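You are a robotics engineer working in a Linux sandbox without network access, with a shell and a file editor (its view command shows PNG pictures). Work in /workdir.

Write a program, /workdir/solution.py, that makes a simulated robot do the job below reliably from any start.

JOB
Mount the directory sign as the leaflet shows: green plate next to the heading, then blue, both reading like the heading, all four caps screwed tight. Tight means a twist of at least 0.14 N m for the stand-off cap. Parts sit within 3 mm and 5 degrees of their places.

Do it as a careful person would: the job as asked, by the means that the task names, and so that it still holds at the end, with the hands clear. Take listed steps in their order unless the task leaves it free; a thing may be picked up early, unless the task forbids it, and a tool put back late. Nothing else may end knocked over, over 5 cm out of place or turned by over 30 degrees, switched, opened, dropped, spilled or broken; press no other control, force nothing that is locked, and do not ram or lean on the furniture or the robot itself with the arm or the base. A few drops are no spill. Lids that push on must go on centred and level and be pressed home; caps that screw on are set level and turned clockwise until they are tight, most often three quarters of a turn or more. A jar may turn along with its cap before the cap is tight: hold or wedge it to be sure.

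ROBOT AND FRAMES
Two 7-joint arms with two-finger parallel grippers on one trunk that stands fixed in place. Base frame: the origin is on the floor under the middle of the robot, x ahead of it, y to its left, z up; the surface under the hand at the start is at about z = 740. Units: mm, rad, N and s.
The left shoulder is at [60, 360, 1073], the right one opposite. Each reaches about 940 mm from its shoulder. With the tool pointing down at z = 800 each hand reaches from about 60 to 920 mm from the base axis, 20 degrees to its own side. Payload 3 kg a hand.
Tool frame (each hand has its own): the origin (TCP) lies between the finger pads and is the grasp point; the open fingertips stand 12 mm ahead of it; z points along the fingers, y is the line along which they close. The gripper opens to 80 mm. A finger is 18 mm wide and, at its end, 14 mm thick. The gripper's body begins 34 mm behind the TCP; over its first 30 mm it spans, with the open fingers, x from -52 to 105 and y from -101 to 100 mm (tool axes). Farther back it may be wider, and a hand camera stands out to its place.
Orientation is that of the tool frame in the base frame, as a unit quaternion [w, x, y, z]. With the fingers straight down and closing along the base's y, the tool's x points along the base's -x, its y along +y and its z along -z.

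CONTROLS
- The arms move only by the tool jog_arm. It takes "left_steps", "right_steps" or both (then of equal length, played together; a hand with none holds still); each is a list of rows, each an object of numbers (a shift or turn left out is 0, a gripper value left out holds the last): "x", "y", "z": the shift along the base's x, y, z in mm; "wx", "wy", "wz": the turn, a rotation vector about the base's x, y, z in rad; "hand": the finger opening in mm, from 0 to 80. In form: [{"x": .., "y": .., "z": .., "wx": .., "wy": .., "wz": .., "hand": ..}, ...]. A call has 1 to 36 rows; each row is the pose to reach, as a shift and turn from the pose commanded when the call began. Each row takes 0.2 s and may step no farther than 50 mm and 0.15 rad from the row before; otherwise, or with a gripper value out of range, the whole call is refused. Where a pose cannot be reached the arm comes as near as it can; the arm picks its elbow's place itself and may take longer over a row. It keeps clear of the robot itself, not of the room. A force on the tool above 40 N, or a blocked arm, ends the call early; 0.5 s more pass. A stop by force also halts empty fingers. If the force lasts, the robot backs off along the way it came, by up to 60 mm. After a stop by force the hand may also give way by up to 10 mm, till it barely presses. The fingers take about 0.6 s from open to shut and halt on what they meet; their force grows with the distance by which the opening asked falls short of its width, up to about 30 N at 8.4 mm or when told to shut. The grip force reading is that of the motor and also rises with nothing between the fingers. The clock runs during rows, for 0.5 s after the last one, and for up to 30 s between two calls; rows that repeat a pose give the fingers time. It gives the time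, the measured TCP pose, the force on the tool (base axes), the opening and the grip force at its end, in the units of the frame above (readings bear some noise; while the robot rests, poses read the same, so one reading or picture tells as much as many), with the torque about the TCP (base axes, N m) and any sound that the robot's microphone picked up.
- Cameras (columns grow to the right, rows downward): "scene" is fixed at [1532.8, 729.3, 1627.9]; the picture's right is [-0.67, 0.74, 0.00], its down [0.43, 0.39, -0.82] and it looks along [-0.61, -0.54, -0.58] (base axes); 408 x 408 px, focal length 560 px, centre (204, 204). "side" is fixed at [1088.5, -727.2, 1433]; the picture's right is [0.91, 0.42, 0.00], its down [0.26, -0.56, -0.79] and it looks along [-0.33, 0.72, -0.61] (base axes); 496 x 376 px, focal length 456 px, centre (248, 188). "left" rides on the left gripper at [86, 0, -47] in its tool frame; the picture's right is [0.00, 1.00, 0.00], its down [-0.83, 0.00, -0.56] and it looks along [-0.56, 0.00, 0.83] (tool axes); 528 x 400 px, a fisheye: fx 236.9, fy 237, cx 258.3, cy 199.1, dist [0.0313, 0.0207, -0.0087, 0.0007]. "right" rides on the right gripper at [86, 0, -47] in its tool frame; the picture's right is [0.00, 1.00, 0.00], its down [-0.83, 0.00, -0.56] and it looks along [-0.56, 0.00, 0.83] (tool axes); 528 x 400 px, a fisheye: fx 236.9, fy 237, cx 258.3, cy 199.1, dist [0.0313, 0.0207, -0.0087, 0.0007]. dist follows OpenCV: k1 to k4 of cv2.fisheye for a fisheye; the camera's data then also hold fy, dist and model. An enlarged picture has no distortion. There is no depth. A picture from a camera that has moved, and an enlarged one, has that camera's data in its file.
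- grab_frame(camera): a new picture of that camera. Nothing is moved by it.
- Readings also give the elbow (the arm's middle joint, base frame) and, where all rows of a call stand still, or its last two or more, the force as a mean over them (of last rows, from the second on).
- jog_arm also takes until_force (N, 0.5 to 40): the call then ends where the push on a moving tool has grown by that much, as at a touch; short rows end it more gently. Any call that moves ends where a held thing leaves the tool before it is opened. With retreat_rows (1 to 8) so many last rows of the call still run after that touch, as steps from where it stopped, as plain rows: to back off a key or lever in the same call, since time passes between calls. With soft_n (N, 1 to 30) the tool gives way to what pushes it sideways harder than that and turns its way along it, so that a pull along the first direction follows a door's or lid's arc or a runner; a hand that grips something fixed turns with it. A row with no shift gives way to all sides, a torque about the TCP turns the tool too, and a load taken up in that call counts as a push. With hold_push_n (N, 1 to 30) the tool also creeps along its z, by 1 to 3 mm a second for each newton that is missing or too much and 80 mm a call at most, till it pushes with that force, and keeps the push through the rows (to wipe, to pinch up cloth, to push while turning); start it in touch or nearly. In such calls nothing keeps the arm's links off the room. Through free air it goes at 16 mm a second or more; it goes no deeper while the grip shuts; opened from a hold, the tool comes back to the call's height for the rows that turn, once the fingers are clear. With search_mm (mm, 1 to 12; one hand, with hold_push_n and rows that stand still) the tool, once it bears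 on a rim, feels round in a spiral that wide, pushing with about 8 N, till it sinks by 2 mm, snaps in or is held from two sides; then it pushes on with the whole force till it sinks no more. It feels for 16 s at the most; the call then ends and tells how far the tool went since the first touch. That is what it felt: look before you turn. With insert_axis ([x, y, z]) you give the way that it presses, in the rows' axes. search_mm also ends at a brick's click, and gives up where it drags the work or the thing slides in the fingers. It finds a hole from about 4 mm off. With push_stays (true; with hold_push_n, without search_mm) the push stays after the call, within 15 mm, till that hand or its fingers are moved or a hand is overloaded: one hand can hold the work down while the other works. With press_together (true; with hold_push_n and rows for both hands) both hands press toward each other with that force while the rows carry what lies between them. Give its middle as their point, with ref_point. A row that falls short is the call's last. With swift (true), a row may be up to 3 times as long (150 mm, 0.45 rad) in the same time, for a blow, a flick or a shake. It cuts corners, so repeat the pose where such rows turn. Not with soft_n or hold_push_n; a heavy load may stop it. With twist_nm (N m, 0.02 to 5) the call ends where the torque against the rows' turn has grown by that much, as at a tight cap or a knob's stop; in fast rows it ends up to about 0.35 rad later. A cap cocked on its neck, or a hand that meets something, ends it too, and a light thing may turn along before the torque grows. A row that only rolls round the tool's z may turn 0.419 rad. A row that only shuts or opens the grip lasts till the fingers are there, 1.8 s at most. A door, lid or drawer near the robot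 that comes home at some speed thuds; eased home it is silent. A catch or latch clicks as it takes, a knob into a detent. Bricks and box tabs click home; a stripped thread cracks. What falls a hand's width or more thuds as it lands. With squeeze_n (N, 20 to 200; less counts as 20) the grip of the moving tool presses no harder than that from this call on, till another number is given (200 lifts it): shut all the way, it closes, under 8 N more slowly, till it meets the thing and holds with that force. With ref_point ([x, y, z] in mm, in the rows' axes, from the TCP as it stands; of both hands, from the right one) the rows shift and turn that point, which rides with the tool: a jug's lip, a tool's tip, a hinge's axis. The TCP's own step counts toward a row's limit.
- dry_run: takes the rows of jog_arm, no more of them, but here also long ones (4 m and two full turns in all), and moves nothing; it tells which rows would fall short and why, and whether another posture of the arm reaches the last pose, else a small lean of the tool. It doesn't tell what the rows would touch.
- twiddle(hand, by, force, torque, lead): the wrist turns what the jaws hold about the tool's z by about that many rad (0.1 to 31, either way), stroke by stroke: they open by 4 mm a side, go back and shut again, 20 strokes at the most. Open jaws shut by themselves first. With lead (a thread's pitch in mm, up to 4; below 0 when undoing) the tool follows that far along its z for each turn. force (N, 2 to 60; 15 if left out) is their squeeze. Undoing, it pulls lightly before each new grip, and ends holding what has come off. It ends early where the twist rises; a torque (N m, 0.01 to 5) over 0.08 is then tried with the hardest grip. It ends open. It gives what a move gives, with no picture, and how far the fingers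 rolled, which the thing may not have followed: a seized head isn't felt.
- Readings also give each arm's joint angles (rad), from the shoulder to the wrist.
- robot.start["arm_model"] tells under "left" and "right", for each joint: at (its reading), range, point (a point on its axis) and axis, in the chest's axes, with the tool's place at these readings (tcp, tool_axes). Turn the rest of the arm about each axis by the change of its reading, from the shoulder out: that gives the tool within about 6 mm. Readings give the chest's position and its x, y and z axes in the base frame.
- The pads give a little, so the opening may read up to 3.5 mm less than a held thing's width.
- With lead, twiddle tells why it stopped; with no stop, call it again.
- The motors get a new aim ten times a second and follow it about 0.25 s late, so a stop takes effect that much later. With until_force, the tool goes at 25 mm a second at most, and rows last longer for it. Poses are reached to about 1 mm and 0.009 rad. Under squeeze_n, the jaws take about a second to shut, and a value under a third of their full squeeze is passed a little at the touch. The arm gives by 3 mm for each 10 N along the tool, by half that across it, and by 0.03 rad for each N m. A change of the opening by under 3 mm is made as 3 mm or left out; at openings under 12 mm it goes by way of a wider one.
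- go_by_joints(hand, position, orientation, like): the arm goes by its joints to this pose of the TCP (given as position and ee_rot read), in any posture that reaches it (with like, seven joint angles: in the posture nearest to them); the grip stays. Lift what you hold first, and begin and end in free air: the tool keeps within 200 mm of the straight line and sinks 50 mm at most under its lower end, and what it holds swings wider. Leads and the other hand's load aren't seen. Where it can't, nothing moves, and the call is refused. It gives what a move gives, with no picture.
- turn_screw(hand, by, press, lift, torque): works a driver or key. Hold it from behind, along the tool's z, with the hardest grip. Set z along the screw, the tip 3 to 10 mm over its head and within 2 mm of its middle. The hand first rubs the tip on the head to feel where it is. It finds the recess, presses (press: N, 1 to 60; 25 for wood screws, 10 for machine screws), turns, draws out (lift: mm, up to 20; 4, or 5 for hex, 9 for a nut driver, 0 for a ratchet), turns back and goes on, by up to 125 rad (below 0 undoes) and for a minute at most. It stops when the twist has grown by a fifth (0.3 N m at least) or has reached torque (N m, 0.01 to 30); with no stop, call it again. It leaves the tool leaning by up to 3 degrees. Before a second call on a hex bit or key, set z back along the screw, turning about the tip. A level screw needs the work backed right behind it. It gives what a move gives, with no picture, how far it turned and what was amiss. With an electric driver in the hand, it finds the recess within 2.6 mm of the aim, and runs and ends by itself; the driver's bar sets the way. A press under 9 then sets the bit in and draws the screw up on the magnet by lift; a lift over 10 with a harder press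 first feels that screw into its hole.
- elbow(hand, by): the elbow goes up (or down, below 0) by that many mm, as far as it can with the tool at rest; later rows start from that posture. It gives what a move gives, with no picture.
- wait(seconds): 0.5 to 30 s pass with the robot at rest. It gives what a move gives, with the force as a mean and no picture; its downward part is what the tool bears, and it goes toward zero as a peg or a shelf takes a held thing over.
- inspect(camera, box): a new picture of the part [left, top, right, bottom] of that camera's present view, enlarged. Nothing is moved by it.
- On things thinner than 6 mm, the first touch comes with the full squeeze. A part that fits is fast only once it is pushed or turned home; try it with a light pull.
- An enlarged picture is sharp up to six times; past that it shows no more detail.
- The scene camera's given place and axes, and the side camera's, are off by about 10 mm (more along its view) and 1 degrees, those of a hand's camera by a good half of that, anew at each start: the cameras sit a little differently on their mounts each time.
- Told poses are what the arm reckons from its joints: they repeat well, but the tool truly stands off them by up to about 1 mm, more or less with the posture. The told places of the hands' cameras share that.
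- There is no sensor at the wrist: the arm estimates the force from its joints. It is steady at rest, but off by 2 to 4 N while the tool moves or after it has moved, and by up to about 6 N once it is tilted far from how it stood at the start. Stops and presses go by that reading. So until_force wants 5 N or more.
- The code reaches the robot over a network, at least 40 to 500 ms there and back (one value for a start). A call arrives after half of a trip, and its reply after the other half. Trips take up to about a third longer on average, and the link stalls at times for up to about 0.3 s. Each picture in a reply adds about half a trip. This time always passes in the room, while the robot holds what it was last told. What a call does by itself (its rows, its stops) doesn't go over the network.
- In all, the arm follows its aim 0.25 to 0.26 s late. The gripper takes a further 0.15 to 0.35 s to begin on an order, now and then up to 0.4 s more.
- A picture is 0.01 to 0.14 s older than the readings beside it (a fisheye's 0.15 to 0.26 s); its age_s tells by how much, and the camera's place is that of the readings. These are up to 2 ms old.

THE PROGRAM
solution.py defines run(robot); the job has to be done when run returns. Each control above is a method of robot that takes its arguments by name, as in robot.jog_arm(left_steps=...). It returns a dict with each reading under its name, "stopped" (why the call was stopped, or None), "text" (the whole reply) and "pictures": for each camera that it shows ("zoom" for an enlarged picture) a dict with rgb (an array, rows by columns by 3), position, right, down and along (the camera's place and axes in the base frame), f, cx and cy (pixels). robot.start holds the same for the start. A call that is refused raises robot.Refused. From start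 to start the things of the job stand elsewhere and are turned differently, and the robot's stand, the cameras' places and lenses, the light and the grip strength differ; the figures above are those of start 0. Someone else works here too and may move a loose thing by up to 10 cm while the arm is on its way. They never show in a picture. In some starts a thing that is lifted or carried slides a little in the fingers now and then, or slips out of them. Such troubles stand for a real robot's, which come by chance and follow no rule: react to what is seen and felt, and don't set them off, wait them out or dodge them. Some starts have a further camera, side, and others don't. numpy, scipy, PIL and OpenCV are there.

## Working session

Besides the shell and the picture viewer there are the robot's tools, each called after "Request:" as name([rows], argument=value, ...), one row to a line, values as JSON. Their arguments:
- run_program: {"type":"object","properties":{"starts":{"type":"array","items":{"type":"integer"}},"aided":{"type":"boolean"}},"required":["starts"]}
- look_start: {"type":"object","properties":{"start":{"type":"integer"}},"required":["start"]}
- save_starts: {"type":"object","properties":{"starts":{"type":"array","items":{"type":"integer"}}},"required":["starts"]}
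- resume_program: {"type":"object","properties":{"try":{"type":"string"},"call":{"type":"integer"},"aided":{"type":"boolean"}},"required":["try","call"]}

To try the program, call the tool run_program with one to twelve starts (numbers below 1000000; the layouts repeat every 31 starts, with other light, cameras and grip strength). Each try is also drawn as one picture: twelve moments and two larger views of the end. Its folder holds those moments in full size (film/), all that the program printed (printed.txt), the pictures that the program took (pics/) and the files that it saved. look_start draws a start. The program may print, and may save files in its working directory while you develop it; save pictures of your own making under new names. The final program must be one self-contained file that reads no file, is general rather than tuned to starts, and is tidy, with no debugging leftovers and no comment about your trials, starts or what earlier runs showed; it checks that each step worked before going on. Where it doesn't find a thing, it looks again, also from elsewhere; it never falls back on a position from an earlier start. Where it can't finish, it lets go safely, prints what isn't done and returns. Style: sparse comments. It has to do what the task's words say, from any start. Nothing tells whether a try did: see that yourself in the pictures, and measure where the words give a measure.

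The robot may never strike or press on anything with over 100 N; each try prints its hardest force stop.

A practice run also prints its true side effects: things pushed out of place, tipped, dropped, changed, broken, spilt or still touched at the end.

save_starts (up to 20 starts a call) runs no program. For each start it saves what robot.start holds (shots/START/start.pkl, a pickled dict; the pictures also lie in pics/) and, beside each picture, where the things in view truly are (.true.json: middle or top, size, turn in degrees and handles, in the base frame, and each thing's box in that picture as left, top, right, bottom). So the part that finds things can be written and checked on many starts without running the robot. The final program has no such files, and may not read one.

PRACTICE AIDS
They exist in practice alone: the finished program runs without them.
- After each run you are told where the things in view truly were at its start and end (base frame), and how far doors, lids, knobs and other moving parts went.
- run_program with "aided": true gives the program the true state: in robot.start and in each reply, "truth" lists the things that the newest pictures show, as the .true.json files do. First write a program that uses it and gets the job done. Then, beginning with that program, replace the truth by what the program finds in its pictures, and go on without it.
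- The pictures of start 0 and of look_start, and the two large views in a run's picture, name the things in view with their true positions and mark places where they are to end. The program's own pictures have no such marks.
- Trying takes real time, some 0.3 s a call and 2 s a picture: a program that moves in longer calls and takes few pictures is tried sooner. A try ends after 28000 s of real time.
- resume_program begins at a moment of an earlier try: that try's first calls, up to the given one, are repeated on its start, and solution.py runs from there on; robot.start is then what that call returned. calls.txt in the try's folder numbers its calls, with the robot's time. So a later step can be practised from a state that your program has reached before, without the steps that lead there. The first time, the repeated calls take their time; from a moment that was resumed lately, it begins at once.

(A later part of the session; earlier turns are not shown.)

```bash
cd /workdir && cat mk && wc -l src/*.py && cat src/p1_base.py && cat src/p6_arm.py
```

```text
#!/bin/sh
# mk: final build; mk d: with logging
cat src/p*.py > solution.py
[ "$1" = d ] && cat dbg.py >> solution.py
[ -n "$2" ] && cat $2 >> solution.py
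python3 -m py_compile solution.py && wc -l solution.py
  184 src/p1_base.py
  217 src/p2_view.py
  225 src/p3_survey.py
  138 src/p4_close.py
  147 src/p5_world.py
  257 src/p6_arm.py
  221 src/p7_plan.py
  442 src/p8_job.py
 1831 total
"""Mounts the directory sign in the leaflet's order: barrels, green plate, blue plate, caps.

Units are mm, rad, N and s, in the robot's base frame. A frame is a pair (origin, axes).
"""
from contextlib import suppress
from dataclasses import dataclass
from itertools import groupby, product

import cv2
import numpy as np
from scipy.optimize import least_squares
from scipy.spatial.transform import Rotation

X, Y, Z = np.eye(3)

TABLE = 740.0
BOARD_TOP = TABLE + 6
RAIL_TOP = TABLE + 18
PANEL_TOP = TABLE + 16.8
BARREL_TOP = PANEL_TOP + 20
PLATE_TOP = BARREL_TOP + 5
STUD_TOP = PANEL_TOP + 32

BOARD_HALF = np.array([150.0, 125.0])
RAIL_SPAN, RAIL_HALF = 80.0, np.array([5.0, 92.0])
PANEL_HALF = np.array([140.0, 98.0])
PLATE_HALF = np.array([125.0, 27.0, 2.5])
RULE_ROW, RULE_HALF = 58.0, np.array([125.0, 1.2])
STUD_SPAN, STUD_RADIUS = 108.0, 3.0
PLATE_ROW = {"green": 18.0, "blue": -58.0}
ARROW_SIDE = {"green": 1, "blue": -1}
STUDS = [np.array([side * STUD_SPAN, row, 0]) for row in PLATE_ROW.values() for side in (-1, 1)]
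LEAFLET_HALF, LEAFLET_HEIGHT, LEAFLET_LEAN, LEAFLET_DEPTH = 210.0, 265.0, 135.0, 193.0


@dataclass(frozen=True)
class Kind:
    name: str
    radius: float
    height: float
    bevels: tuple
    bore: float


BARREL = Kind("barrel", 9.5, 20.0, (0.5, 0.5), 3.5)
CAP = Kind("cap", 10.85, 14.0, (0.5, 1.05), 3.2)


class Miss(Exception):
    """A step did not work out and may be tried again."""


class Unreachable(Miss):
    """A move was not begun, for lack of reach or room."""


class Stuck(Exception):
    """A step did not work out in several tries."""


def unit(v):
    return v / np.linalg.norm(v, axis=-1, keepdims=True)


def turn(rotvec):
    return cv2.Rodrigues(np.asarray(rotvec, float))[0]


def rotvec(R):
    return Rotation.from_matrix(R).as_rotvec()


def swing(a, b):
    """The shortest turn that takes the direction a to b."""
    normal = np.cross(a, b)
    sine = np.linalg.norm(normal)
    return normal / sine * np.arctan2(sine, a @ b) if sine > 1e-9 else np.pi * X * (a @ b < 0)


def wrap(angle):
    return (angle + np.pi) % (2 * np.pi) - np.pi


def heading(v):
    return np.arctan2(v[1], v[0])


def level(angle):
    return np.array([np.cos(angle), np.sin(angle), 0.0])


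def at_height(p, z):
    return np.array([p[0], p[1], z])


def apart(a, b):
    return np.hypot(a[0] - b[0], a[1] - b[1])


def flat_frame(x, y, yaw, z):
    return np.array([x, y, z], float), turn(yaw * Z)


def to_world(frame, points):
    return frame[0] + np.asarray(points) @ frame[1].T


def to_local(frame, points):
    return (np.asarray(points) - frame[0]) @ frame[1]


def compose(frame, inner):
    return to_world(frame, inner[0]), frame[1] @ inner[1]


def relative(frame, outer):
    return to_local(frame, outer[0]), frame[1].T @ outer[1]


def shifted(frame, by):
    return frame[0] + by, frame[1]


def nudged(frame, x):
    """The frame after a shift x[:3] and a turn x[3:6], both along its own axes."""
    return compose(frame, (x[:3], turn(x[3:6])))


def step_between(a, b):
    """The shift and turn, in the base's axes, from one frame to another."""
    return np.r_[b[0] - a[0], rotvec(b[1] @ a[1].T)]


def stepped(frame, step):
    return frame[0] + step[:3], turn(step[3:]) @ frame[1]


def mismatch(a, b, lever=100):
    return np.linalg.norm(step_between(a, b) * [1, 1, 1, lever, lever, lever])


def grid(*axes):
    return np.stack(np.meshgrid(*axes, indexing="ij"), -1).reshape(-1, len(axes)).astype(float)


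def corners(half):
    return grid(*[(-h, h) for h in half])


def crosses_box(eye, points, low, high):
    """Whether the lines of sight from eye to the points pass through a box."""
    ray = points - eye
    ray = np.where(np.abs(ray) < 1e-9, 1e-9, ray)
    a, b = (np.asarray(low) - eye) / ray, (np.asarray(high) - eye) / ray
    enter, leave = np.minimum(a, b).max(-1), np.maximum(a, b).min(-1)
    return (enter < leave) & (enter < 1) & (leave > 0)


@dataclass(eq=False)
class Part:
    """A barrel or cap; a cap's axis points from its bore to its closed top."""
    kind: Kind
    centre: np.ndarray
    axis: np.ndarray

    @property
    def tilt(self):
        return np.arccos(np.clip(self.axis[2], -1, 1))

    @property
    def foot(self):
        return self.centre - self.axis * self.kind.height / 2

    @property
    def half_height(self):
        return self.kind.height / 2 * abs(self.axis[2]) + self.kind.radius * np.sin(self.tilt)

    def placed(self, frame):
        return Part(self.kind, to_world(frame, self.centre), frame[1] @ self.axis)

    def seen_from(self, frame):
        return Part(self.kind, to_local(frame, self.centre), self.axis @ frame[1])


# ---------------------------------------------------------------- the arms

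UPPER_ARM, FOREARM, ELBOW_OFFSET, WRIST_OFFSET, WRIST_HEIGHT = 326.6, 392.8, 82.5, 88.0, 207.0
WRIST_REACH, UPRIGHT_REACH = 716.0, 790.0
SPIN_MIDDLE, SPIN_RANGE = 0.785, 2.862
HIGH = 1075.0
WAY_HEIGHTS = (805, 830, 870, 920, 990, HIGH)
SQUEEZE = 34
PLAY = 11
CAP_FLAT, RIPPLE = np.pi / 6, 0.1
YAWS = np.radians(range(-180, 180, 15))


def tool_axes(yaw):
    """Fingers down; at yaw 0 the camera is on the robot's side of them."""
    return turn(yaw * Z) @ np.diag([-1.0, 1.0, -1.0])


def hand_spheres(opening):
    finger = np.vstack([grid((-7, 0, 7), (3, 7, 12), (10, 2, -6), [3]), grid((-5, 5), (9, 14), [-18], [7]),
                        [[0, 18, -28, 13]]]) + [0, opening / 2, 0, 0]
    return np.vstack([finger, finger * [1, -1, 1, 1],
                      grid((-22, 22), range(-92, 93, 23), (-44, -68, -92), [13]),
                      grid((-42, 55, 78, 100), (-8, 8), (-44, -66), [13]),
                      grid([0], [0], (-130, -170, -210, -250), [56])])


def placed_spheres(frame, spheres):
    return np.c_[to_world(frame, spheres[:, :3]), spheres[:, 3]]


class Link:
    """The robot and its latest readings."""

    def __init__(self, robot):
        self.robot, self.state = robot, robot.start

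    def call(self, control, **arguments):
        try:
            reply = getattr(self.robot, control)(**arguments)
        except self.robot.Refused as refusal:
            raise Miss(f"{control} was refused: {refusal}") from refusal
        if "left_position" in reply:
            self.state = reply
        return reply


class Arm:
    def __init__(self, link, world, name):
        self.link, self.world, self.name = link, world, name
        self.side = 1 if name == "left" else -1
        self.shoulder = np.add(link.state["chest position"], link.state["arm_model"][name]["point"][0])
        self.sample_picture = link.state["pictures"][name]
        self.lens = relative(self.pose, told_frame(self.sample_picture))
        self.mount, self.calibrated = np.zeros(6), False
        self.load, self.width = None, 0.0
        self.aim = self.pose

    def reading(self, key):
        return np.array(self.link.state[f"{self.name}_{key}"], float)

    @property
    def pose(self):
        return self.reading("position"), Rotation.from_quat(np.roll(self.reading("ee_rot"), -1)).as_matrix()

    @property
    def opening(self):
        return float(self.reading("opening"))

    # Geometry

    def coordinates(self, pose):
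        """Position, lean and a yaw that is counted on from the middle of the last joint's range."""
        lean = swing(-Z, pose[1][:, 2])
        yaw = heading(-(turn(-lean) @ pose[1])[:, 0])
        middle = self.middle_yaw(pose[0])
        return np.r_[pose[0], lean[:2], middle + wrap(yaw - middle)]

    def middle_yaw(self, point):
        return heading(point - self.shoulder) - self.side * SPIN_MIDDLE

    def posture(self, pose):
        """With the elbow up: the wrist's distance from the shoulder, the last joint's slack, the arm as spheres."""
        z = pose[1][:, 2]
        flange = pose[0] - WRIST_HEIGHT * z
        forearm = unit(unit(flange - self.shoulder) - 0.6 * Z)
        for _ in range(4):
            out = unit(forearm - z * (forearm @ z))
            wrist = flange - WRIST_OFFSET * out
            span = np.linalg.norm(wrist - self.shoulder)
            along = (wrist - self.shoulder) / span
            up = unit(Z - along * along[2])
            run = min((UPPER_ARM ** 2 - FOREARM ** 2 + span ** 2) / (2 * span), UPPER_ARM)
            rise = np.sqrt(UPPER_ARM ** 2 - run ** 2)
            slope = np.arctan2(rise, span - run) + np.arcsin(ELBOW_OFFSET / FOREARM)
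            forearm = along * np.cos(slope) - up * np.sin(slope)
        spin = np.arctan2(np.cross(out, pose[1][:, 0]) @ z, -out @ pose[1][:, 0])
        slack = SPIN_RANGE - max(abs(wrap(spin + self.side * SPIN_MIDDLE)),
                                 abs(self.coordinates(pose)[5] - self.middle_yaw(pose[0])))
        if forearm @ z > 0.988 or out @ along < 0.3:
            slack = -1
        across = np.cross(z, out)
        spheres = [[*(wrist - back * forearm + aside * across), radius] for back, aside, radius in
                   [(320, 0, 65), (240, 0, 65), (160, 0, 65), (80, 0, 62), (0, 0, 60),
                    (0, 80, 54), (0, -80, 54), (100, 70, 46), (100, -70, 46)]]
        return span, slack, np.array(spheres), self.shoulder + run * along + rise * up

    def load_spheres(self):
        if self.load is None:
            return np.zeros((0, 4))
        if isinstance(self.load, Part):
            return np.array([[*self.load.centre, 13]])
        return placed_spheres(self.load[1], grid(np.linspace(-123, 123, 15), (-25, 0, 25), [0], [4]))

    def cost(self, pose, opening, obstacles):
        """0 for an easy pose, more for a cramped one, infinite for one that is out of reach or touches something."""
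        span, slack, links, _ = self.posture(pose)
        if span > WRIST_REACH or slack < 0.25:
            return np.inf
        room = obstacles.room(np.vstack([placed_spheres(pose, hand_spheres(opening)), links]))
        strain = 25 * max(0.6 - slack, 0) + 0.05 * max(span - 670, 0) + 0.7 * max(span - 707, 0)
        return max(10 - room, 0) + strain if room > 2 else np.inf

    def path(self, poses):
        frames = []
        stops = [self.coordinates(pose) for pose in poses]
        pace = 33 if self.load is None else 20
        for a, b in zip(stops, stops[1:]):
            count = int(max(np.linalg.norm((b - a)[:3]) / pace, np.linalg.norm((b - a)[3:]) / 0.115) + 0.95)
            frames += [(c[:3], turn([*c[3:5], 0]) @ tool_axes(c[5])) for c in np.linspace(a, b, count + 1)[1:]]
        return frames or [poses[-1]]

    def route(self, goal, opening):
        """The lowest free way to the goal: up, if need be out from the leaflet, across and down."""
        obstacles = self.world.obstacles()
        hand = np.vstack([hand_spheres(opening), self.load_spheres()])

        def margins(pose):
            span, slack, links, _ = self.posture(pose)
            room = obstacles.room(np.vstack([placed_spheres(pose, hand), links]))
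            return np.array([room, WRIST_REACH + 1 - span, 20 * (slack - 0.2)])

        start = self.pose
        least = np.minimum([10, 0, 0], np.minimum(margins(start), margins(goal)) - 1)
        out = 0 * X if self.world.leaflet is None else self.world.leaflet[1][:, 0]
        top = max(start[0][2], goal[0][2])
        ways = grid(WAY_HEIGHTS[self.load is None:], (0, 50, 110), (0, 1)) if out.any() else [(HIGH, 0, 1)]
        for height, stand_off, over in sorted(ways, key=lambda way: way[0] + 0.5 * way[1] + way[2]):
            ends = [(at_height(p, max(height, top if over else p[2])), R) for p, R in (start, goal)]
            between = [shifted(end, out * max(stand_off + 60 - (end[0] - self.world.leaflet[0]) @ out, 0))
                       for end in ends] if stand_off else []
            frames = self.path([start, ends[0], *between, ends[1], goal])
            if all((margins(frame) >= least).all() for frame in frames):
                return frames
        raise Unreachable(f"the {self.name} arm has no free way")

    # Moving

    def jog(self, steps, opening=None, closed_rows=0, **options):
        """Runs rows of shift and turn; gives whether the call was stopped."""
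        rows = [dict(zip(("x", "y", "z", "wx", "wy", "wz"), map(float, step))) for step in steps]
        if opening is not None:
            rows[closed_rows:] = [dict(row, hand=float(opening)) for row in rows[closed_rows:]]
        stopped = self.link.call("jog_arm", **{f"{self.name}_steps": rows}, **options)["stopped"]
        # Rows count from the commanded pose, round which the measured one scatters.
        aim = stepped(self.aim, steps[-1])
        share = 1 if stopped or mismatch(aim, self.pose) > 2.5 else 0.25
        self.aim = stepped(aim, share * step_between(aim, self.pose))
        if self.load is not None and (self.opening < self.width - 4 or "left the tool" in (stopped or "")):
            self.load, self.world.lost_at = None, self.pose[0]
            raise Miss("what was held has slipped out")
        return bool(stopped)

    def follow(self, frames, opening=None):
        """Ends with rows that stand still, so that the next picture is one of the arm at rest."""
        for first in range(0, len(frames), 24):
            steps = [step_between(self.aim, frame) for frame in frames[first:first + 24]]
            if self.jog(steps + 2 * steps[-1:], opening):
                raise Miss(f"the {self.name} arm was stopped on its way")

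    def glide(self, goal, pace=20, **options):
        """Goes straight; gives whether the call was stopped."""
        step = step_between(self.aim, goal)
        count = int(max(np.linalg.norm(step[:3]) / pace, np.linalg.norm(step[3:]) / 0.1)) + 1
        return self.jog(np.linspace(0 * step, step, min(count, 36) + 1)[1:], **options)

    def travel(self, goal, opening=None):
        self.follow(self.route(goal, max(self.opening, opening or 0)), opening)
        if np.linalg.norm(self.reading("elbow") - self.posture(self.pose)[3]) > 70:
            self.link.call("elbow", hand=self.name, by=200)
        if mismatch(self.pose, goal) > 8:
            raise Miss(f"the {self.name} arm fell short of its goal")

    def lower(self, goal):
        """Goes gently to the goal or to a touch; gives how far it stayed short."""
        self.glide(goal, pace=5, until_force=7)
        return np.linalg.norm(goal[0] - self.pose[0])

    def rise(self, by=40):
        self.glide(shifted(self.aim, by * Z))

    def park(self):
        home = np.array([420, self.side * 450, HIGH + 15]), tool_axes(0)
        if np.linalg.norm(home[0] - self.pose[0]) > 10:
            self.travel(home)

    def grip(self, width):
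        self.jog([np.zeros(6)], 0, squeeze_n=SQUEEZE)
        self.width = self.opening
        if not width - 3.5 < self.width < width + 2.5:
            self.release(width + 12)
            raise Miss("the fingers did not close on the thing as expected")

    def release(self, opening):
        self.load = None
        self.jog([np.zeros(6)], opening)

    def roll(self, angle, sink=0.0, **options):
        """Turns the tool about its own axis, clockwise from above if the angle is positive; gives how far it went."""
        before = self.coordinates(self.pose)[5]
        step = np.r_[-sink * Z, angle * self.pose[1][:, 2]]
        self.jog(np.linspace(0 * step, step, int(abs(angle) / 0.4) + 2)[1:], **options)
        return before - self.coordinates(self.pose)[5]

    def slips_round(self):
        """Turns slowly on a gripped cap; gives whether it held, so that the fingers rode over two of its flats."""
        openings = []
        for _ in range(14):
            self.roll(CAP_FLAT / 7)
            openings.append(self.opening)
        first, second = np.fft.rfft(np.reshape(openings, (2, 7)))[:, 1] * 2 / 7
        return (first * second.conjugate()).real > RIPPLE ** 2

    # Looking

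    def camera(self, pose):
        return Camera(self.sample_picture, compose(pose, self.lens), pose, self.opening, self.mount)

    def has_in_view(self, pose, point):
        camera = self.camera(pose)
        camera.blockers = [self.world.leaflet_face()]
        return camera.sees(point + 14 * DIRECTIONS, 30).all() and abs(camera.pixels(point)[0] - camera.middle[0]) < 150

    def frame(self):
        picture = self.link.call("grab_frame", camera=self.name)["pictures"][self.name]
        return View(picture, self.pose, self.opening, self.mount)

    def zoom(self, points, margin):
        camera = self.camera(self.pose)
        q = camera.pixels((np.reshape(points, (-1, 1, 3)) + margin * DIRECTIONS).reshape(-1, 3))
        half = np.clip(np.ptp(q, axis=0).max() / 2, 44, 150)
        middle = np.clip((q.min(0) + q.max(0)) / 2, half, camera.size - half)
        box = [int(v) for v in np.r_[middle - half, middle + half]]
        picture = self.link.call("inspect", camera=self.name, box=box)["pictures"]["zoom"]
        return View(picture, self.pose, self.opening, self.mount)
```

```bash
cd /workdir && cat src/p7_plan.py
```

```text
# ---------------------------------------------------------------- planning

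GRIP_HEIGHT = 15.3
PITCHES = (0, 0.2, -0.2, -0.35, 0.4, 0.5, 0.6, 0.7, 0.77)
PANEL_GYRATION = 21000.0


@dataclass
class Grasp:
    arm: Arm
    pose: tuple
    width: float
    cost: float


def backed_off(pose, distance):
    """The pose drawn upward within the plane between the fingers."""
    across = pose[1][:, 1]
    return shifted(pose, distance * unit(Z - across * across[2]))


def approach_cost(arm, pose, opening, obstacles):
    worst = 0
    for distance in (0, 15, 45):
        worst = max(worst, arm.cost(backed_off(pose, distance), opening, obstacles))
        if worst == np.inf:
            return worst
    return worst + 0.5 * abs(arm.coordinates(pose)[5] - arm.coordinates(arm.pose)[5])


def part_grasps(arm, part, pitches):
    """The ways to take a part, best first. At pitch 0 a standing part is taken along its axis."""
    if apart(part.centre, arm.shoulder) > UPRIGHT_REACH + 110:
        return []
    kind, obstacles = part.kind, arm.world.obstacles(part)
    if abs(part.axis[2]) > 0.7:
        up, lift = part.axis * np.sign(part.axis[2]), GRIP_HEIGHT - kind.height / 2
        holds = [(turn(swing(Z, up)) @ tool_axes(yaw), 2 * kind.radius) for yaw in YAWS]
    else:
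        up, lift = Z, GRIP_HEIGHT - kind.radius
        holds = [(tool_axes(heading(part.axis) + k * np.pi / 2), (2 * kind.radius, kind.height)[k % 2]) for k in range(4)]
    grasps = []
    for (axes, width), pitch in product(holds, pitches):
        pose = (part.centre + (lift + 2.2 * abs(pitch) ** 0.5) * up - 3.5 * np.sin(pitch) * axes[:, 0],
                axes @ turn(pitch * Y))
        cost = approach_cost(arm, pose, width + PLAY, obstacles) + 6 * abs(pitch) + 15 * abs(axes[2, 1])
        grasps.append(Grasp(arm, pose, width, cost))
    return sorted((grasp for grasp in grasps if grasp.cost < np.inf), key=lambda grasp: grasp.cost)


def landing(held):
    """How a held part is set down as upright as the hand allows: its tilt, and the tool's pose over the spot."""
    kind, hand, options = held.kind, hand_spheres(2 * held.kind.radius + PLAY), []
    for axis in (held.axis, -held.axis) if kind is BARREL else (held.axis,):
        righting = swing(tool_axes(0) @ axis, Z)
        for share in np.linspace(0, 1, int(np.linalg.norm(righting) / 0.04) + 2):
            axes = turn(share * righting) @ tool_axes(0)
            part = Part(kind, axes @ held.centre, axes @ axis)
            origin = (part.half_height + 1.5) * Z - part.centre
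            if (hand[:, :3] @ axes[2] - hand[:, 3]).min() + origin[2] > 1:
                options.append((part.tilt, (origin, axes)))
    if not options:
        raise Miss(f"the {kind.name} sits too deep between the fingers")
    best = min(options, key=lambda option: option[0])
    stands_up = best[0] < np.arctan2(kind.radius, kind.height / 2) - 0.14
    return best if stands_up else min(options, key=lambda option: abs(option[0] - np.pi / 2))


def set_down_pose(arm, held, takers, near):
    """A pose that sets the held part on a free spot from which one of the takers can lift it upright."""
    _, inner = landing(held)
    kind, obstacles, found = held.kind, arm.world.obstacles(), []

    def detour(spot):
        return apart(spot, near) + 150 * (spot[2] > BOARD_TOP)

    for spot in sorted(arm.world.free_spots(), key=detour):
        nearby = [taker for taker in takers if apart(spot, taker.shoulder) < UPRIGHT_REACH - 25]
        if not nearby or apart(spot, arm.shoulder) > UPRIGHT_REACH:
            continue
        poses = [compose((spot, turn(yaw * Z)), inner) for yaw in YAWS]
        costs = [approach_cost(arm, pose, 2 * kind.radius + PLAY, obstacles) for pose in poses]
        if min(costs) < np.inf:
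            again = [grasp.cost for taker in nearby
                     for grasp in part_grasps(taker, Part(kind, spot + kind.height / 2 * Z, Z), [0])[:6]]
            if len(again) >= 6:
                found.append((min(costs) + np.mean(again) + 0.03 * detour(spot), poses[np.argmin(costs)]))
        if len(found) == 8:
            break
    return min(found, key=lambda option: option[0])[1] if found else None


def turning_range(arm, index):
    """The longest run of yaws through which the hand is free to turn over a stud."""
    world = arm.world
    point, obstacles = world.stud(index, world.stud_floor(index) + GRIP_HEIGHT), world.obstacles(index)
    if apart(point, arm.shoulder) > UPRIGHT_REACH:
        return []
    yaws = arm.middle_yaw(point) + np.linspace(-2.25, 2.25, 19)
    runs = groupby(yaws, lambda yaw: arm.cost((point, tool_axes(yaw)), 2 * CAP.radius + PLAY, obstacles) < 8)
    return max((list(run) for free, run in runs if free), key=len, default=[])


def stud_workers(arms, index):
    return [arm for arm in arms if len(turning_range(arm, index)) > 5]


def plate_grasp(arms, name):
    """The best way to take a plate across its width that also brings it to its seat."""
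    world, grasps = arms[0].world, []
    obstacles, width = world.obstacles(name), 2 * PLATE_HALF[1]
    for arm, end, offset, lift in product(arms, (0, np.pi), (22, 34, 46), (0, 6, 11.7)):
        inner = compose(flat_frame(0, 0, end, lift), (-offset * X, tool_axes(0)))
        pose = compose(world.plates[name], inner)
        cost = approach_cost(arm, pose, width + 16, obstacles) + 0.1 * offset + 2 * lift
        if cost < np.inf:
            cost += approach_cost(arm, compose(world.plate_seat(name), inner), width + 7, obstacles)
        grasps.append(Grasp(arm, pose, width, cost))
    best = min(grasps, key=lambda grasp: grasp.cost)
    return best if best.cost < np.inf else None


def within_reach(arms, place):
    """Whether the work at a place, which is a stud's index or a plate's name, can be done."""
    return bool(plate_grasp(arms, place) if place in PLATE_ROW else stud_workers(arms, place))


def flat(points):
    return np.asarray(points)[..., :2] @ [1, 1j]


def trail(centre, turned, stud, step):
    """The panel's centre and turn, as complex numbers, after it has trailed behind a stud for a short step."""
    lever = -stud * turned
    spin = np.exp(-1j * (lever.conjugate() * step).imag / (np.abs(lever) ** 2 + PANEL_GYRATION))
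    return centre + step + lever * (spin - 1), turned * spin


def stud_pull(arms, index, shift):
    """The arm and its grasp for pulling the panel by a stud, or None."""
    world, grasps = arms[0].world, []
    obstacles = world.obstacles(index)
    for arm, yaw, pitch in product(arms, YAWS, (0, -0.3, 0.3)):
        point = world.stud(index, max(STUD_TOP - 8, world.stud_floor(index) + 14.5 + 7 * abs(pitch)))
        if apart(point, arm.shoulder) < UPRIGHT_REACH:
            pose = point, tool_axes(yaw) @ turn(pitch * Y)
            cost = sum(approach_cost(arm, shifted(pose, k * shift), 18, obstacles) for k in (0, 1))
            grasps.append(Grasp(arm, pose, 2 * STUD_RADIUS, cost + 30 * abs(pitch) + 6 * abs(np.cos(yaw - heading(shift)))))
    return min((grasp for grasp in grasps if grasp.cost < np.inf), key=lambda grasp: grasp.cost, default=None)


def plan_drag(arms, places):
    """The first of a few pulls that bring the first of the places within reach, and if possible those after it."""
    world = arms[0].world
    studs, rim = flat(STUDS)[:, None], flat(border(PANEL_HALF)[::4])[:, None]
    plate_arm = min(arms, key=lambda arm: sum(apart(plate[0], arm.shoulder) for plate in world.plates.values()))
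    part_arm = min(arms, key=lambda arm: sum(apart(part.centre, arm.shoulder) for part in world.parts))
    distances = world.obstacles("panel").distances(CHART.reshape(-1, 3) + (TABLE + 4) * Z)
    room = distances.min(0).reshape(CHART.shape[:2]).T.copy()

    def clearance(centre, turned):
        cells = (centre + rim * turned - flat(CHART[0, 0])) / CELL
        return sample(room, np.dstack([cells.real, cells.imag])).min((0, 2))

    def overreach(points, some=arms):
        return np.min([np.abs(points - flat(arm.shoulder)) for arm in some], 0) - UPRIGHT_REACH

    def awkwardness(tips):
        from_leaflet = ((tips - flat(world.leaflet[0])) / flat(world.leaflet[1][:, 0])).real
        over = dict(enumerate(np.maximum(overreach(tips), 74 - from_leaflet)))
        over.update(zip(PLATE_ROW, overreach((tips[::2] + tips[1::2]) / 2, [plate_arm])))
        over = np.array([over[place] for place in places])
        weights = np.r_[90, 22 * 0.9 ** np.arange(len(places) - 1)]
        return (weights @ (np.clip(1 + over / 16, 0, 1) + (over > -3)) + 2 * np.maximum(over[0], 0)
                + 6 * (overreach(tips, [part_arm]) > -8).sum(0))

    # A row of the search holds the centre, the turn, the effort so far, and the first pull's stud and shift.
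    beam, plans = np.array([[flat(world.panel[0]), flat(world.panel[1][:, 0]), 0, 0, 0]]), []
    pulls = grid(sorted(set(range(4)) - world.filled[CAP]), YAWS)
    for depth in range(4):
        rows = np.repeat(beam, len(pulls), 0)
        index, angle = np.tile(pulls, (len(beam), 1)).T
        stud, step, found = studs[index.astype(int), 0], 10 * np.exp(1j * angle), []
        start, least = rows[:, 0] + stud * rows[:, 1], np.minimum(clearance(*rows.T[:2]) - 0.3, 5)
        free = np.ones(len(rows), bool)
        for count in range(1, 15):
            rows[:, 0], rows[:, 1] = trail(rows[:, 0], rows[:, 1], stud, step)
            rows[:, 2] += 1 + 15 * (count == 1)
            if depth == 0:
                rows[:, 3], rows[:, 4] = index, count * step
            free &= np.any([overreach(np.array([start, start + count * step]), [arm]).max(0) < 0 for arm in arms], 0)
            free[free] = clearance(*rows[free].T[:2]) > least[free]
            found.append(rows[free])
        found = np.vstack(found)
        costs = awkwardness(found[:, 0] + studs * found[:, 1]) + found[:, 2].real
        found, costs = found[costs.argsort()], np.sort(costs)
        cells = np.rint([found[:, 0].real / 14, found[:, 0].imag / 14, np.angle(found[:, 1]) / 0.07])
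        best = np.sort(np.unique(cells, axis=1, return_index=True)[1])[:1200]
        beam, plans = found[best], plans + list(zip(costs[best], found[best]))
    for _, row in sorted(plans, key=lambda plan: plan[0])[:40]:
        index, shift = int(row[3].real), np.array([row[4].real, row[4].imag, 0])
        grasp = stud_pull(arms, index, shift)
        if grasp:
            return grasp, index, shift
    raise Miss("the panel cannot be drawn within reach")


def lookouts(arm, point, height):
    """Poses at a height from which the hand's camera sees a point, with their costs."""
    obstacles, homeward = arm.world.obstacles(), unit(at_height(arm.shoulder - point, 0))
    for back, out in sorted(product((0, 40, 80, 120, 160), (0, 50, 100)), key=sum):
        place = at_height(point, height) + back * homeward + out * arm.world.leaflet[1][:, 0]
        if apart(place, arm.shoulder) < UPRIGHT_REACH - 10:
            poses = [(place, tool_axes(yaw)) for yaw in arm.middle_yaw(place) + np.linspace(-2.2, 2.2, 17)]
            costs = [approach_cost(arm, pose, arm.opening, obstacles) + 0.05 * (back + out) for pose in poses]
            found = [(cost, pose) for cost, pose in zip(costs, poses) if cost < 18 and arm.has_in_view(pose, point)]
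            if len(found) > 2:
                return found
    return []
```

```bash
cd /workdir && cat src/p8_job.py
```

```text
# ---------------------------------------------------------------- the job

TRIES = 9
PITCH = 1.0
CAP_SET = STUD_TOP - 4
SURVEY_STOPS = [(480, 200), (610, 200), (740, 200)]
NUDGES = [(0, 0), (1.2, 0), (-1.2, 0), (0, 0), (0, 1.1), (0, -1.1), (2.3, 0), (-2.3, 0)]


class Job:
    def __init__(self, robot):
        self.world = World()
        link = Link(robot)
        self.arms = [Arm(link, self.world, name) for name in ("left", "right")]
        self.active = self.arms[0]
        self.surveys, self.overview = 0, []
        self.places, self.way_back = [], None

    def move(self, arm, pose, opening=None):
        for other in self.arms:
            if other is not arm:
                other.park()
        self.active = arm
        arm.travel(pose, opening)

    def by_nearness(self, point):
        return sorted(self.arms, key=lambda arm: apart(point, arm.shoulder) - 120 * (arm is self.active))

    def go_and_see(self, point, height, arms=None, along=0 * X):
        """Brings a camera to see a point from about that height of the hand, if possible along a direction."""
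        arm = self.active
        if (arm in (arms or self.arms) and not along.any() and arm.has_in_view(arm.pose, point)
                and point[2] + 25 < arm.pose[0][2]
                and np.linalg.norm(arm.camera(arm.pose).eye - point) < 1.3 * (height + 50 - point[2]) + 20):
            return arm
        for extra, arm in product((0, 60, 150), arms or self.by_nearness(point)):
            found = [(cost - 60 * abs(unit(arm.camera(pose).eye - point) @ along), pose)
                     for cost, pose in lookouts(arm, point, height + extra)]
            if found:
                self.move(arm, min(found, key=lambda option: option[0])[1])
                return arm
        raise Unreachable("no camera can be brought to look there")

    # Finding

    def survey(self):
        """Looks the table over, from other standpoints each time, and finds the large things."""
        world, overview = self.world, {}
        aside = 35 * level(2.4 * self.surveys) * (self.surveys > 0)
        self.surveys += 1
        for arm in sorted(self.arms, key=lambda arm: arm is not self.active):
            overview[arm] = []
            for x, y in SURVEY_STOPS:
                self.move(arm, (np.array([x, arm.side * y, HIGH]) + aside, tool_axes(0)), 80)
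                overview[arm].append(arm.frame())
        views = self.overview = sum(overview.values(), [])
        world.panel = find_panel(views, world.panel)
        world.leaflet = find_leaflet(views, world.panel)
        if not all(arm.calibrated for arm in self.arms):
            for arm in reversed(overview):
                self.calibrate(arm, overview[arm])
            world.leaflet, world.leaflet_margin = find_leaflet(views, world.panel), 6
        world.boards = find_boards(views)

    def calibrate(self, arm, overview):
        world, near = self.world, []
        options = [(lookouts(arm, world.stud(index), STUD_TOP + 40), index) for index in range(4)]
        found, index = max(options, key=lambda o: len(o[0]) - 0.03 * apart(world.stud(o[1]), arm.shoulder))
        if not found:
            raise Miss(f"the {arm.name} camera cannot be brought near the panel")
        for _, pose in found[len(found) // 6], found[len(found) // 2], found[-1 - len(found) // 6]:
            self.move(arm, pose)
            near += [arm.frame(), arm.zoom(world.stud(index, STUD_TOP - 15), 35)]
        arm.mount, world.panel = fit_mount(overview, near, world.panel)
        arm.calibrated = True
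        for view in overview:
            view.correct(arm.mount)

    def find_plates(self):
        world, views = self.world, self.overview
        world.plates = {name: turn_to_read(views, find_plate(views, name), name)
                        for name in PLATE_ROW if name not in world.mounted}
        if world.boards and world.plates and world.rack is None:
            world.rack = min(world.boards, key=lambda board: apart(board[0], world.plates["blue"][0]))

    def find_parts(self):
        """Keeps the barrels and caps that are still in their places and looks for the others."""
        world = self.world
        for view in self.overview:
            view.blockers = [world.leaflet_face()] + [((centre, np.eye(3)), np.array([radius, radius, height / 2]))
                                                      for centre, radius, height in world.posts()]
        blobs = find_blobs(self.overview, world.floor, world.likelihood)
        world.parts = [part for part in world.parts if any(apart(part.centre, spot) < 12 for spot in blobs)]
        wanted = 8 - sum(map(len, world.filled.values()))
        del blobs[wanted + 14:]
        while blobs and len(world.parts) < wanted:
            likely = range(min(wanted - len(world.parts), len(blobs)))
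            spot = blobs.pop(min(likely, key=lambda i: apart(blobs[i], self.active.pose[0])))
            if all(apart(spot, part.centre) > 14 for part in world.parts):
                with suppress(Unreachable):
                    self.identify(spot, (BARREL, CAP))

    def identify(self, spot, kinds):
        world = self.world
        part = find_part(self.go_and_see(spot, 885 + 45 * (self.surveys % 2)).zoom(spot, 28), spot, kinds, world.floor)
        if part and abs(part.axis[2]) < 0.7:
            # From the side, a cap's ends look alike, and so do a barrel and a mere strip.
            view = self.go_and_see(part.centre, 830, along=part.axis).zoom(part.centre, 24)
            part = find_part(view, part.centre, kinds, world.floor)
        taken = [other.centre for other in world.parts] + [world.stud(index) for index in range(4)]
        if part and all(apart(part.centre, place) > 9 for place in taken):
            world.parts.append(part)
        else:
            world.empty_spots.append(spot)

    def measure_panel(self, arm):
        """Measures the panel at both ends."""
        world, views = self.world, []
        for side in (-1, 1):
            ends = to_world(world.panel, [[side * STUD_SPAN, row, 15] for row in (RULE_ROW, PLATE_ROW["blue"])])
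            views.append(self.go_and_see(ends.mean(0), 890, [arm]).zoom(ends, 25))
            views[-1].blockers = [(world.plate_seat(name), PLATE_HALF - 0.2) for name in world.mounted]
        floors = [world.stud_floor(index) for index in range(4)]
        shifts = [best_shift(view, panel_outline(world.panel, floors, view.eye), 14)[0] for view in views]
        twist = (shifts[1] - shifts[0]) @ world.panel[1][:, 1] / (2 * STUD_SPAN)
        guess = nudged(world.panel, np.r_[np.mean(shifts, 0) @ world.panel[1], twist * Z])
        panel, share = fit_flat(views, guess, lambda frame, eye: panel_outline(frame, floors, eye), FINE)
        if share < 0.5:
            raise Miss("the panel is not where it was")
        world.panel = panel

    def sees_on_stud(self, kind, index):
        """Whether a barrel or cap sits level on that stud. This is noted, and the panel's place corrected by it."""
        world = self.world
        centre = world.stud(index, (PANEL_TOP if kind is BARREL else PLATE_TOP + 1.5) + kind.height / 2)
        view = self.go_and_see(centre, 830).zoom(centre, 20)
        part = best_part(view, [Part(kind, centre, Z)], 9, [2, 2, 2, 0.1, 0.1, 0.1])
        if part is None or apart(part.centre, centre) > 8 or abs(part.centre[2] - centre[2]) > 4 or part.tilt > 0.15:
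            world.filled[kind].discard(index)
            return False
        world.filled[kind].add(index)
        world.panel = shifted(world.panel, at_height(fit_part(view, part, [1, 1, 1, 0, 0, 0]).centre - centre, 0))
        return True

    def sees_mounted(self, name):
        seat = self.world.plate_seat(name)
        view = self.go_and_see(seat[0], 930).zoom(to_world(seat, corners(PLATE_HALF)), 12)
        plate, share = fit_plate([view], seat, [2, 2, 3, 0.03, 0.03, 0.01], (10, 7, 5, 3, 2))
        ends = [[-STUD_SPAN, 0, 0], [STUD_SPAN, 0, 0]]
        return share > 0.55 and np.abs(to_world(plate, ends) - to_world(seat, ends)).max() < 3.5

    # Handling

    def close_on(self, grasp):
        arm = grasp.arm
        arm.glide(backed_off(grasp.pose, 24))
        if arm.lower(grasp.pose) > 2.5 and arm.lower(grasp.pose) > 2.5:
            raise Miss("the fingers met something on their way down")
        arm.grip(grasp.width)

    def pick(self, grasp, part):
        """Takes a part, unless from close by it is seen to stand otherwise than the grasp was made for."""
        arm, world = grasp.arm, self.world
        self.move(arm, backed_off(grasp.pose, 45), grasp.width + PLAY)
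        seen = find_part(arm.zoom(part.centre, 24), part.centre, [part.kind], world.floor)
        world.parts.remove(part)
        if seen is None:
            raise Miss(f"the {part.kind.name} is not where it was")
        spin = swing(part.axis, seen.axis * (np.sign(seen.axis @ part.axis) if part.kind is BARREL else 1))
        if np.linalg.norm(spin) > 0.15 or np.linalg.norm(seen.centre - part.centre) > 5:
            world.parts.append(seen)
            return False
        grasp.pose = seen.centre + turn(spin) @ (grasp.pose[0] - part.centre), turn(spin) @ grasp.pose[1]
        self.close_on(grasp)
        arm.load = seen.seen_from(arm.pose)
        arm.rise(30)
        return True

    def look_in_hand(self, arm, *also):
        expected = arm.load.placed(arm.pose)
        view = arm.zoom([expected.centre, *also], 18)
        arm.load = find_held(view, expected).seen_from(arm.pose)
        return view

    def set_down(self, arm, takers):
        near = arm.pose[0]
        for _ in range(3):
            pose = set_down_pose(arm, arm.load, takers, near)
            if pose is None:
                raise Miss(f"there is no free spot for the {arm.load.kind.name}")
            self.move(arm, backed_off(pose, 35))
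            before, near = arm.load, pose[0]
            with suppress(Miss):
                self.look_in_hand(arm)
            if np.linalg.norm(arm.load.centre - before.centre) < 2 and abs(arm.load.axis @ before.axis) > 0.99:
                break
        arm.lower(shifted(pose, -3.5 * Z))
        part = arm.load.placed(arm.pose)
        arm.release(arm.width + PLAY)
        arm.glide(backed_off(arm.pose, 45))
        self.identify(part.centre, [part.kind])

    def shift_part(self, kind, takers):
        """Stands a part upright, or more nearly so, where one of the takers can lift it along its axis."""
        options = []
        for arm, part in product(self.arms, self.world.parts):
            for grasp in part_grasps(arm, part, PITCHES)[:60:1 if part.tilt > 0.8 else 6] if part.kind is kind else []:
                tilt, _ = landing(part.seen_from(grasp.pose))
                way = min(apart(part.centre, taker.shoulder) for taker in takers)
                options.append((grasp.cost + 60 * tilt + 0.02 * way, grasp, part))
        for _, grasp, part in sorted(options, key=lambda option: option[0])[:6]:
            if set_down_pose(grasp.arm, part.seen_from(grasp.pose), takers, part.centre) is not None:
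                if self.pick(grasp, part):
                    self.set_down(grasp.arm, takers)
                return
        self.world.parts = [part for part in self.world.parts if part.kind is not kind]
        raise Miss(f"no {kind.name} is found within reach")

    def fetch(self, kind, index):
        """Takes a part along its axis, with an arm that can work at the stud."""
        world = self.world
        takers = stud_workers(self.arms, index)
        for _ in range(8):
            options = [(grasp, part) for arm, part in product(takers, world.parts)
                       if part.kind is kind and part.tilt < 0.6 for grasp in part_grasps(arm, part, [0])[:1]]
            if not options:
                self.shift_part(kind, takers)
                continue
            grasp, part = min(options, key=lambda o: o[0].cost + 10 * (o[0].arm is not self.active)
                              + 0.01 * apart(o[1].centre, world.stud(index)))
            if self.pick(grasp, part):
                return grasp.arm
        raise Miss(f"no {kind.name} could be stood upright")

    def lower_into_place(self, arm, pose_for, look, depth):
        """Lowers the load over something of that depth; if it bears on top, looks again and tries beside it."""
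        for nudge in NUDGES:
            for _ in range(3):
                self.move(arm, pose_for(depth + 19))
                look()
                if mismatch(arm.pose, pose_for(depth + 19)) < 5:
                    break
            aside = arm.pose[1][:, :2] @ nudge * [1, 1, 0]
            arm.glide(shifted(pose_for(depth + 5), aside))
            arm.lower(shifted(pose_for(-2), aside))
            if arm.pose[0][2] - pose_for(0)[0][2] < 0.3 * depth:
                return
        raise Miss("what is held does not go down")

    def slip_over_stud(self, arm, index, yaws, seat):
        """Sets the held part on a stud, with its foot at the height seat and the hand at one of the yaws."""
        world, now = self.world, arm.coordinates(arm.pose)[5]
        upright = tool_axes(min(yaws, key=lambda yaw: abs(yaw - now)))

        def pose_for(height):
            axes = turn(swing(upright @ arm.load.axis, Z)) @ upright
            return world.stud(index, seat + height) - axes @ arm.load.foot, axes

        def look():
            tip = world.stud(index)
            view = self.look_in_hand(arm, tip - 10 * Z)
            world.panel = shifted(world.panel, find_stud(view, tip, world.stud_floor(index)) - tip)

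        if world.mounted:
            # A cap is carried along its plate, so that it cannot fall into the gaps beside it.
            end = np.sign(to_local(world.panel, arm.pose[0])[0]) * STUD_SPAN - STUDS[index][0]
            with suppress(Unreachable):
                self.move(arm, shifted(pose_for(STUD_TOP - seat + 19), end * world.panel[1][:, 0]))
        self.lower_into_place(arm, pose_for, look, STUD_TOP - seat)

    def lay_plate(self, arm, seat):
        def pose_for(height):
            return compose(shifted(seat, height * Z), relative(arm.load[1], (0 * Z, np.eye(3))))

        def look():
            name, held = arm.load
            plate = measure_plate(arm.frame(), compose(arm.pose, held), [4, 1, 2, 0.02, 0.1, 0.02], (20, 14, 9, 6, 4, 3))
            arm.load = name, relative(arm.pose, plate)

        self.lower_into_place(arm, pose_for, look, STUD_TOP - BARREL_TOP)
        arm.release(arm.width + 8)
        arm.rise(50)

    # The steps of the leaflet

    def draw_panel_near(self):
        """Slides the panel by a stud until the next place of work is within reach."""
        world = self.world
        for _ in range(8):
            if within_reach(self.arms, self.places[0]):
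                return
            grasp, index, shift = plan_drag(self.arms, self.places)
            arm, tip = grasp.arm, world.stud(index)
            self.move(arm, backed_off(grasp.pose, 40), 18)
            grasp.pose = shifted(grasp.pose, find_stud(arm.zoom(tip - 12 * Z, 22), tip, world.stud_floor(index)) - tip)
            self.close_on(grasp)
            arm.glide(shifted(arm.pose, shift), pace=8)
            arm.release(18)
            arm.rise(40)
            self.survey()
        raise Miss("the panel is out of reach")

    def mount_barrel(self, index):
        self.draw_panel_near()
        arm = self.fetch(BARREL, index)
        self.slip_over_stud(arm, index, turning_range(arm, index)[2:-2], PANEL_TOP)
        arm.release(arm.width + PLAY)
        arm.rise(50)

    def mount_plate(self, name):
        self.draw_panel_near()
        world, grasp = self.world, plate_grasp(self.arms, name)
        arm = grasp.arm
        self.measure_panel(arm)
        self.move(arm, backed_off(grasp.pose, 80), grasp.width + 16)
        plate = measure_plate(arm.frame(), world.plates[name], [4, 4, 2, 0.05, 0.02, 0.03], (12, 8, 5, 3, 2))
        grasp.pose = compose(plate, relative(world.plates[name], grasp.pose))
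        self.close_on(grasp)
        del world.plates[name]
        self.way_back, arm.load = plate, (name, relative(arm.pose, plate))
        arm.rise(45)
        self.lay_plate(arm, world.plate_seat(name))

    def mount_cap(self, index):
        self.draw_panel_near()
        if index not in self.world.filled[CAP]:
            arm = self.fetch(CAP, index)
            self.slip_over_stud(arm, index, turning_range(arm, index)[5:], CAP_SET)
            centre, arm.load = arm.load.placed(arm.pose).centre, None
            hold = relative((centre, np.eye(3)), arm.pose)
            arm.follow([compose((centre, turn(-angle * Z)), hold) for angle in np.linspace(0.125, 1.25, 10)])
            arm.release(arm.width + PLAY)
            arm.rise(25)
        self.tighten(index)

    def tighten(self, index):
        """Screws a cap down stroke by stroke, until the hardest grip slips on it."""
        world = self.world
        ranges = {arm: turning_range(arm, index) for arm in self.arms}
        arm = max(ranges, key=lambda arm: len(ranges[arm]) + 6 * (arm is self.active and len(ranges[arm]) > 5))
        yaws, turned, stops = ranges[arm], 1.0, 0
        if len(yaws) < 6:
            raise Miss("the cap is out of reach")
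        self.move(arm, (world.stud(index, CAP_SET + GRIP_HEIGHT + 25), tool_axes(yaws[-1])), 2 * CAP.radius + PLAY)
        if not self.sees_on_stud(CAP, index):
            raise Miss("the cap is not on its stud")
        for _ in range(40):
            foot = max(CAP_SET - PITCH * turned / (2 * np.pi), PLATE_TOP)
            start = world.stud(index, foot + GRIP_HEIGHT), tool_axes(yaws[-1])
            if arm.pose[0][2] > start[0][2] + 5:
                arm.lower(start)
            arm.glide(start)
            arm.grip(2 * CAP.radius)
            # The twist reading is rough: early stops only hint that the cap may be home.
            if stops >= 2 or turned > 23:
                stops = 0
                if arm.slips_round():
                    world.tight.add(index)
            else:
                sweep = yaws[-1] - yaws[0]
                stroke = arm.roll(sweep, PITCH * sweep / (2 * np.pi) * (foot > PLATE_TOP), twist_nm=0.25)
                turned, stops = turned + stroke, (stops + 1) * (stroke < 1)
            arm.release(2 * CAP.radius + PLAY)
            if index in world.tight:
                return arm.rise(25)
            arm.roll(arm.coordinates(arm.pose)[5] - yaws[-1])
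        raise Miss("the cap does not get tight")

    # Trying and trying again

    def let_go(self):
        """Puts down what is held, opens the fingers and lifts them clear."""
        arm = self.active
        if arm.load is not None:
            try:
                arm.rise(max(STUD_TOP + 35 - arm.pose[0][2], 5))
                if isinstance(arm.load, Part):
                    return self.set_down(arm, self.arms)
                return self.lay_plate(arm, self.way_back)
            except Miss as miss:
                print(f"Trouble in putting down: {miss}.")
        arm.release(min(arm.opening + 12, 80))
        arm.glide(backed_off(arm.pose, max(STUD_TOP + 45 - arm.pose[0][2], 5)))

    def attempt(self, task, action, done):
        """Does a step and checks it. After a miss, everything is looked for anew."""
        for count in range(TRIES):
            try:
                if count:
                    self.let_go()
                if count or not self.surveys:
                    self.survey()
                    if count and done():
                        return
                    self.find_plates()
                    self.find_parts()
                action()
                if done():
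                    return
                raise Miss("it is not seen to be done")
            except Miss as miss:
                print(f"Trouble in {task}: {miss}.")
        raise Stuck(task)

    def run(self):
        world = self.world
        self.attempt("finding the things", lambda: None, lambda: len(world.parts) > 2)
        # The nearest studs are capped last: till then the panel can be moved by them.
        order = sorted(range(4), key=lambda index: min(apart(world.stud(index), arm.shoulder) for arm in self.arms))
        self.places = [*order, *PLATE_ROW, *order[::-1]]
        for index in order:
            self.attempt("mounting a barrel", lambda: self.mount_barrel(index), lambda: self.sees_on_stud(BARREL, index))
            del self.places[0]
        for name in PLATE_ROW:
            self.attempt(f"mounting the {name} plate", lambda: self.mount_plate(name), lambda: self.sees_mounted(name))
            world.plates.pop(name, None)
            world.mounted.append(name)
            del self.places[0]
        for index in order[::-1]:
            self.attempt("screwing on a cap", lambda: self.mount_cap(index),
                         lambda: self.sees_on_stud(CAP, index) and index in world.tight)
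            del self.places[0]

    def unfinished(self):
        world = self.world
        counts = [(4 - len(world.filled[BARREL]), "barrels not mounted"), (4 - len(world.tight), "caps not tight")]
        return ([f"{count} {what}" for count, what in counts if count]
                + [f"the {name} plate not mounted" for name in PLATE_ROW if name not in world.mounted])


def run(robot):
    job = Job(robot)
    try:
        job.run()
    except Stuck as step:
        print(f"Gave up {step}.")
        with suppress(Miss):
            job.let_go()
    for arm in job.arms:
        with suppress(Miss):
            arm.park()
    print("Not done: " + ", ".join(job.unfinished()) + "." if job.unfinished() else "The sign is mounted.")
```

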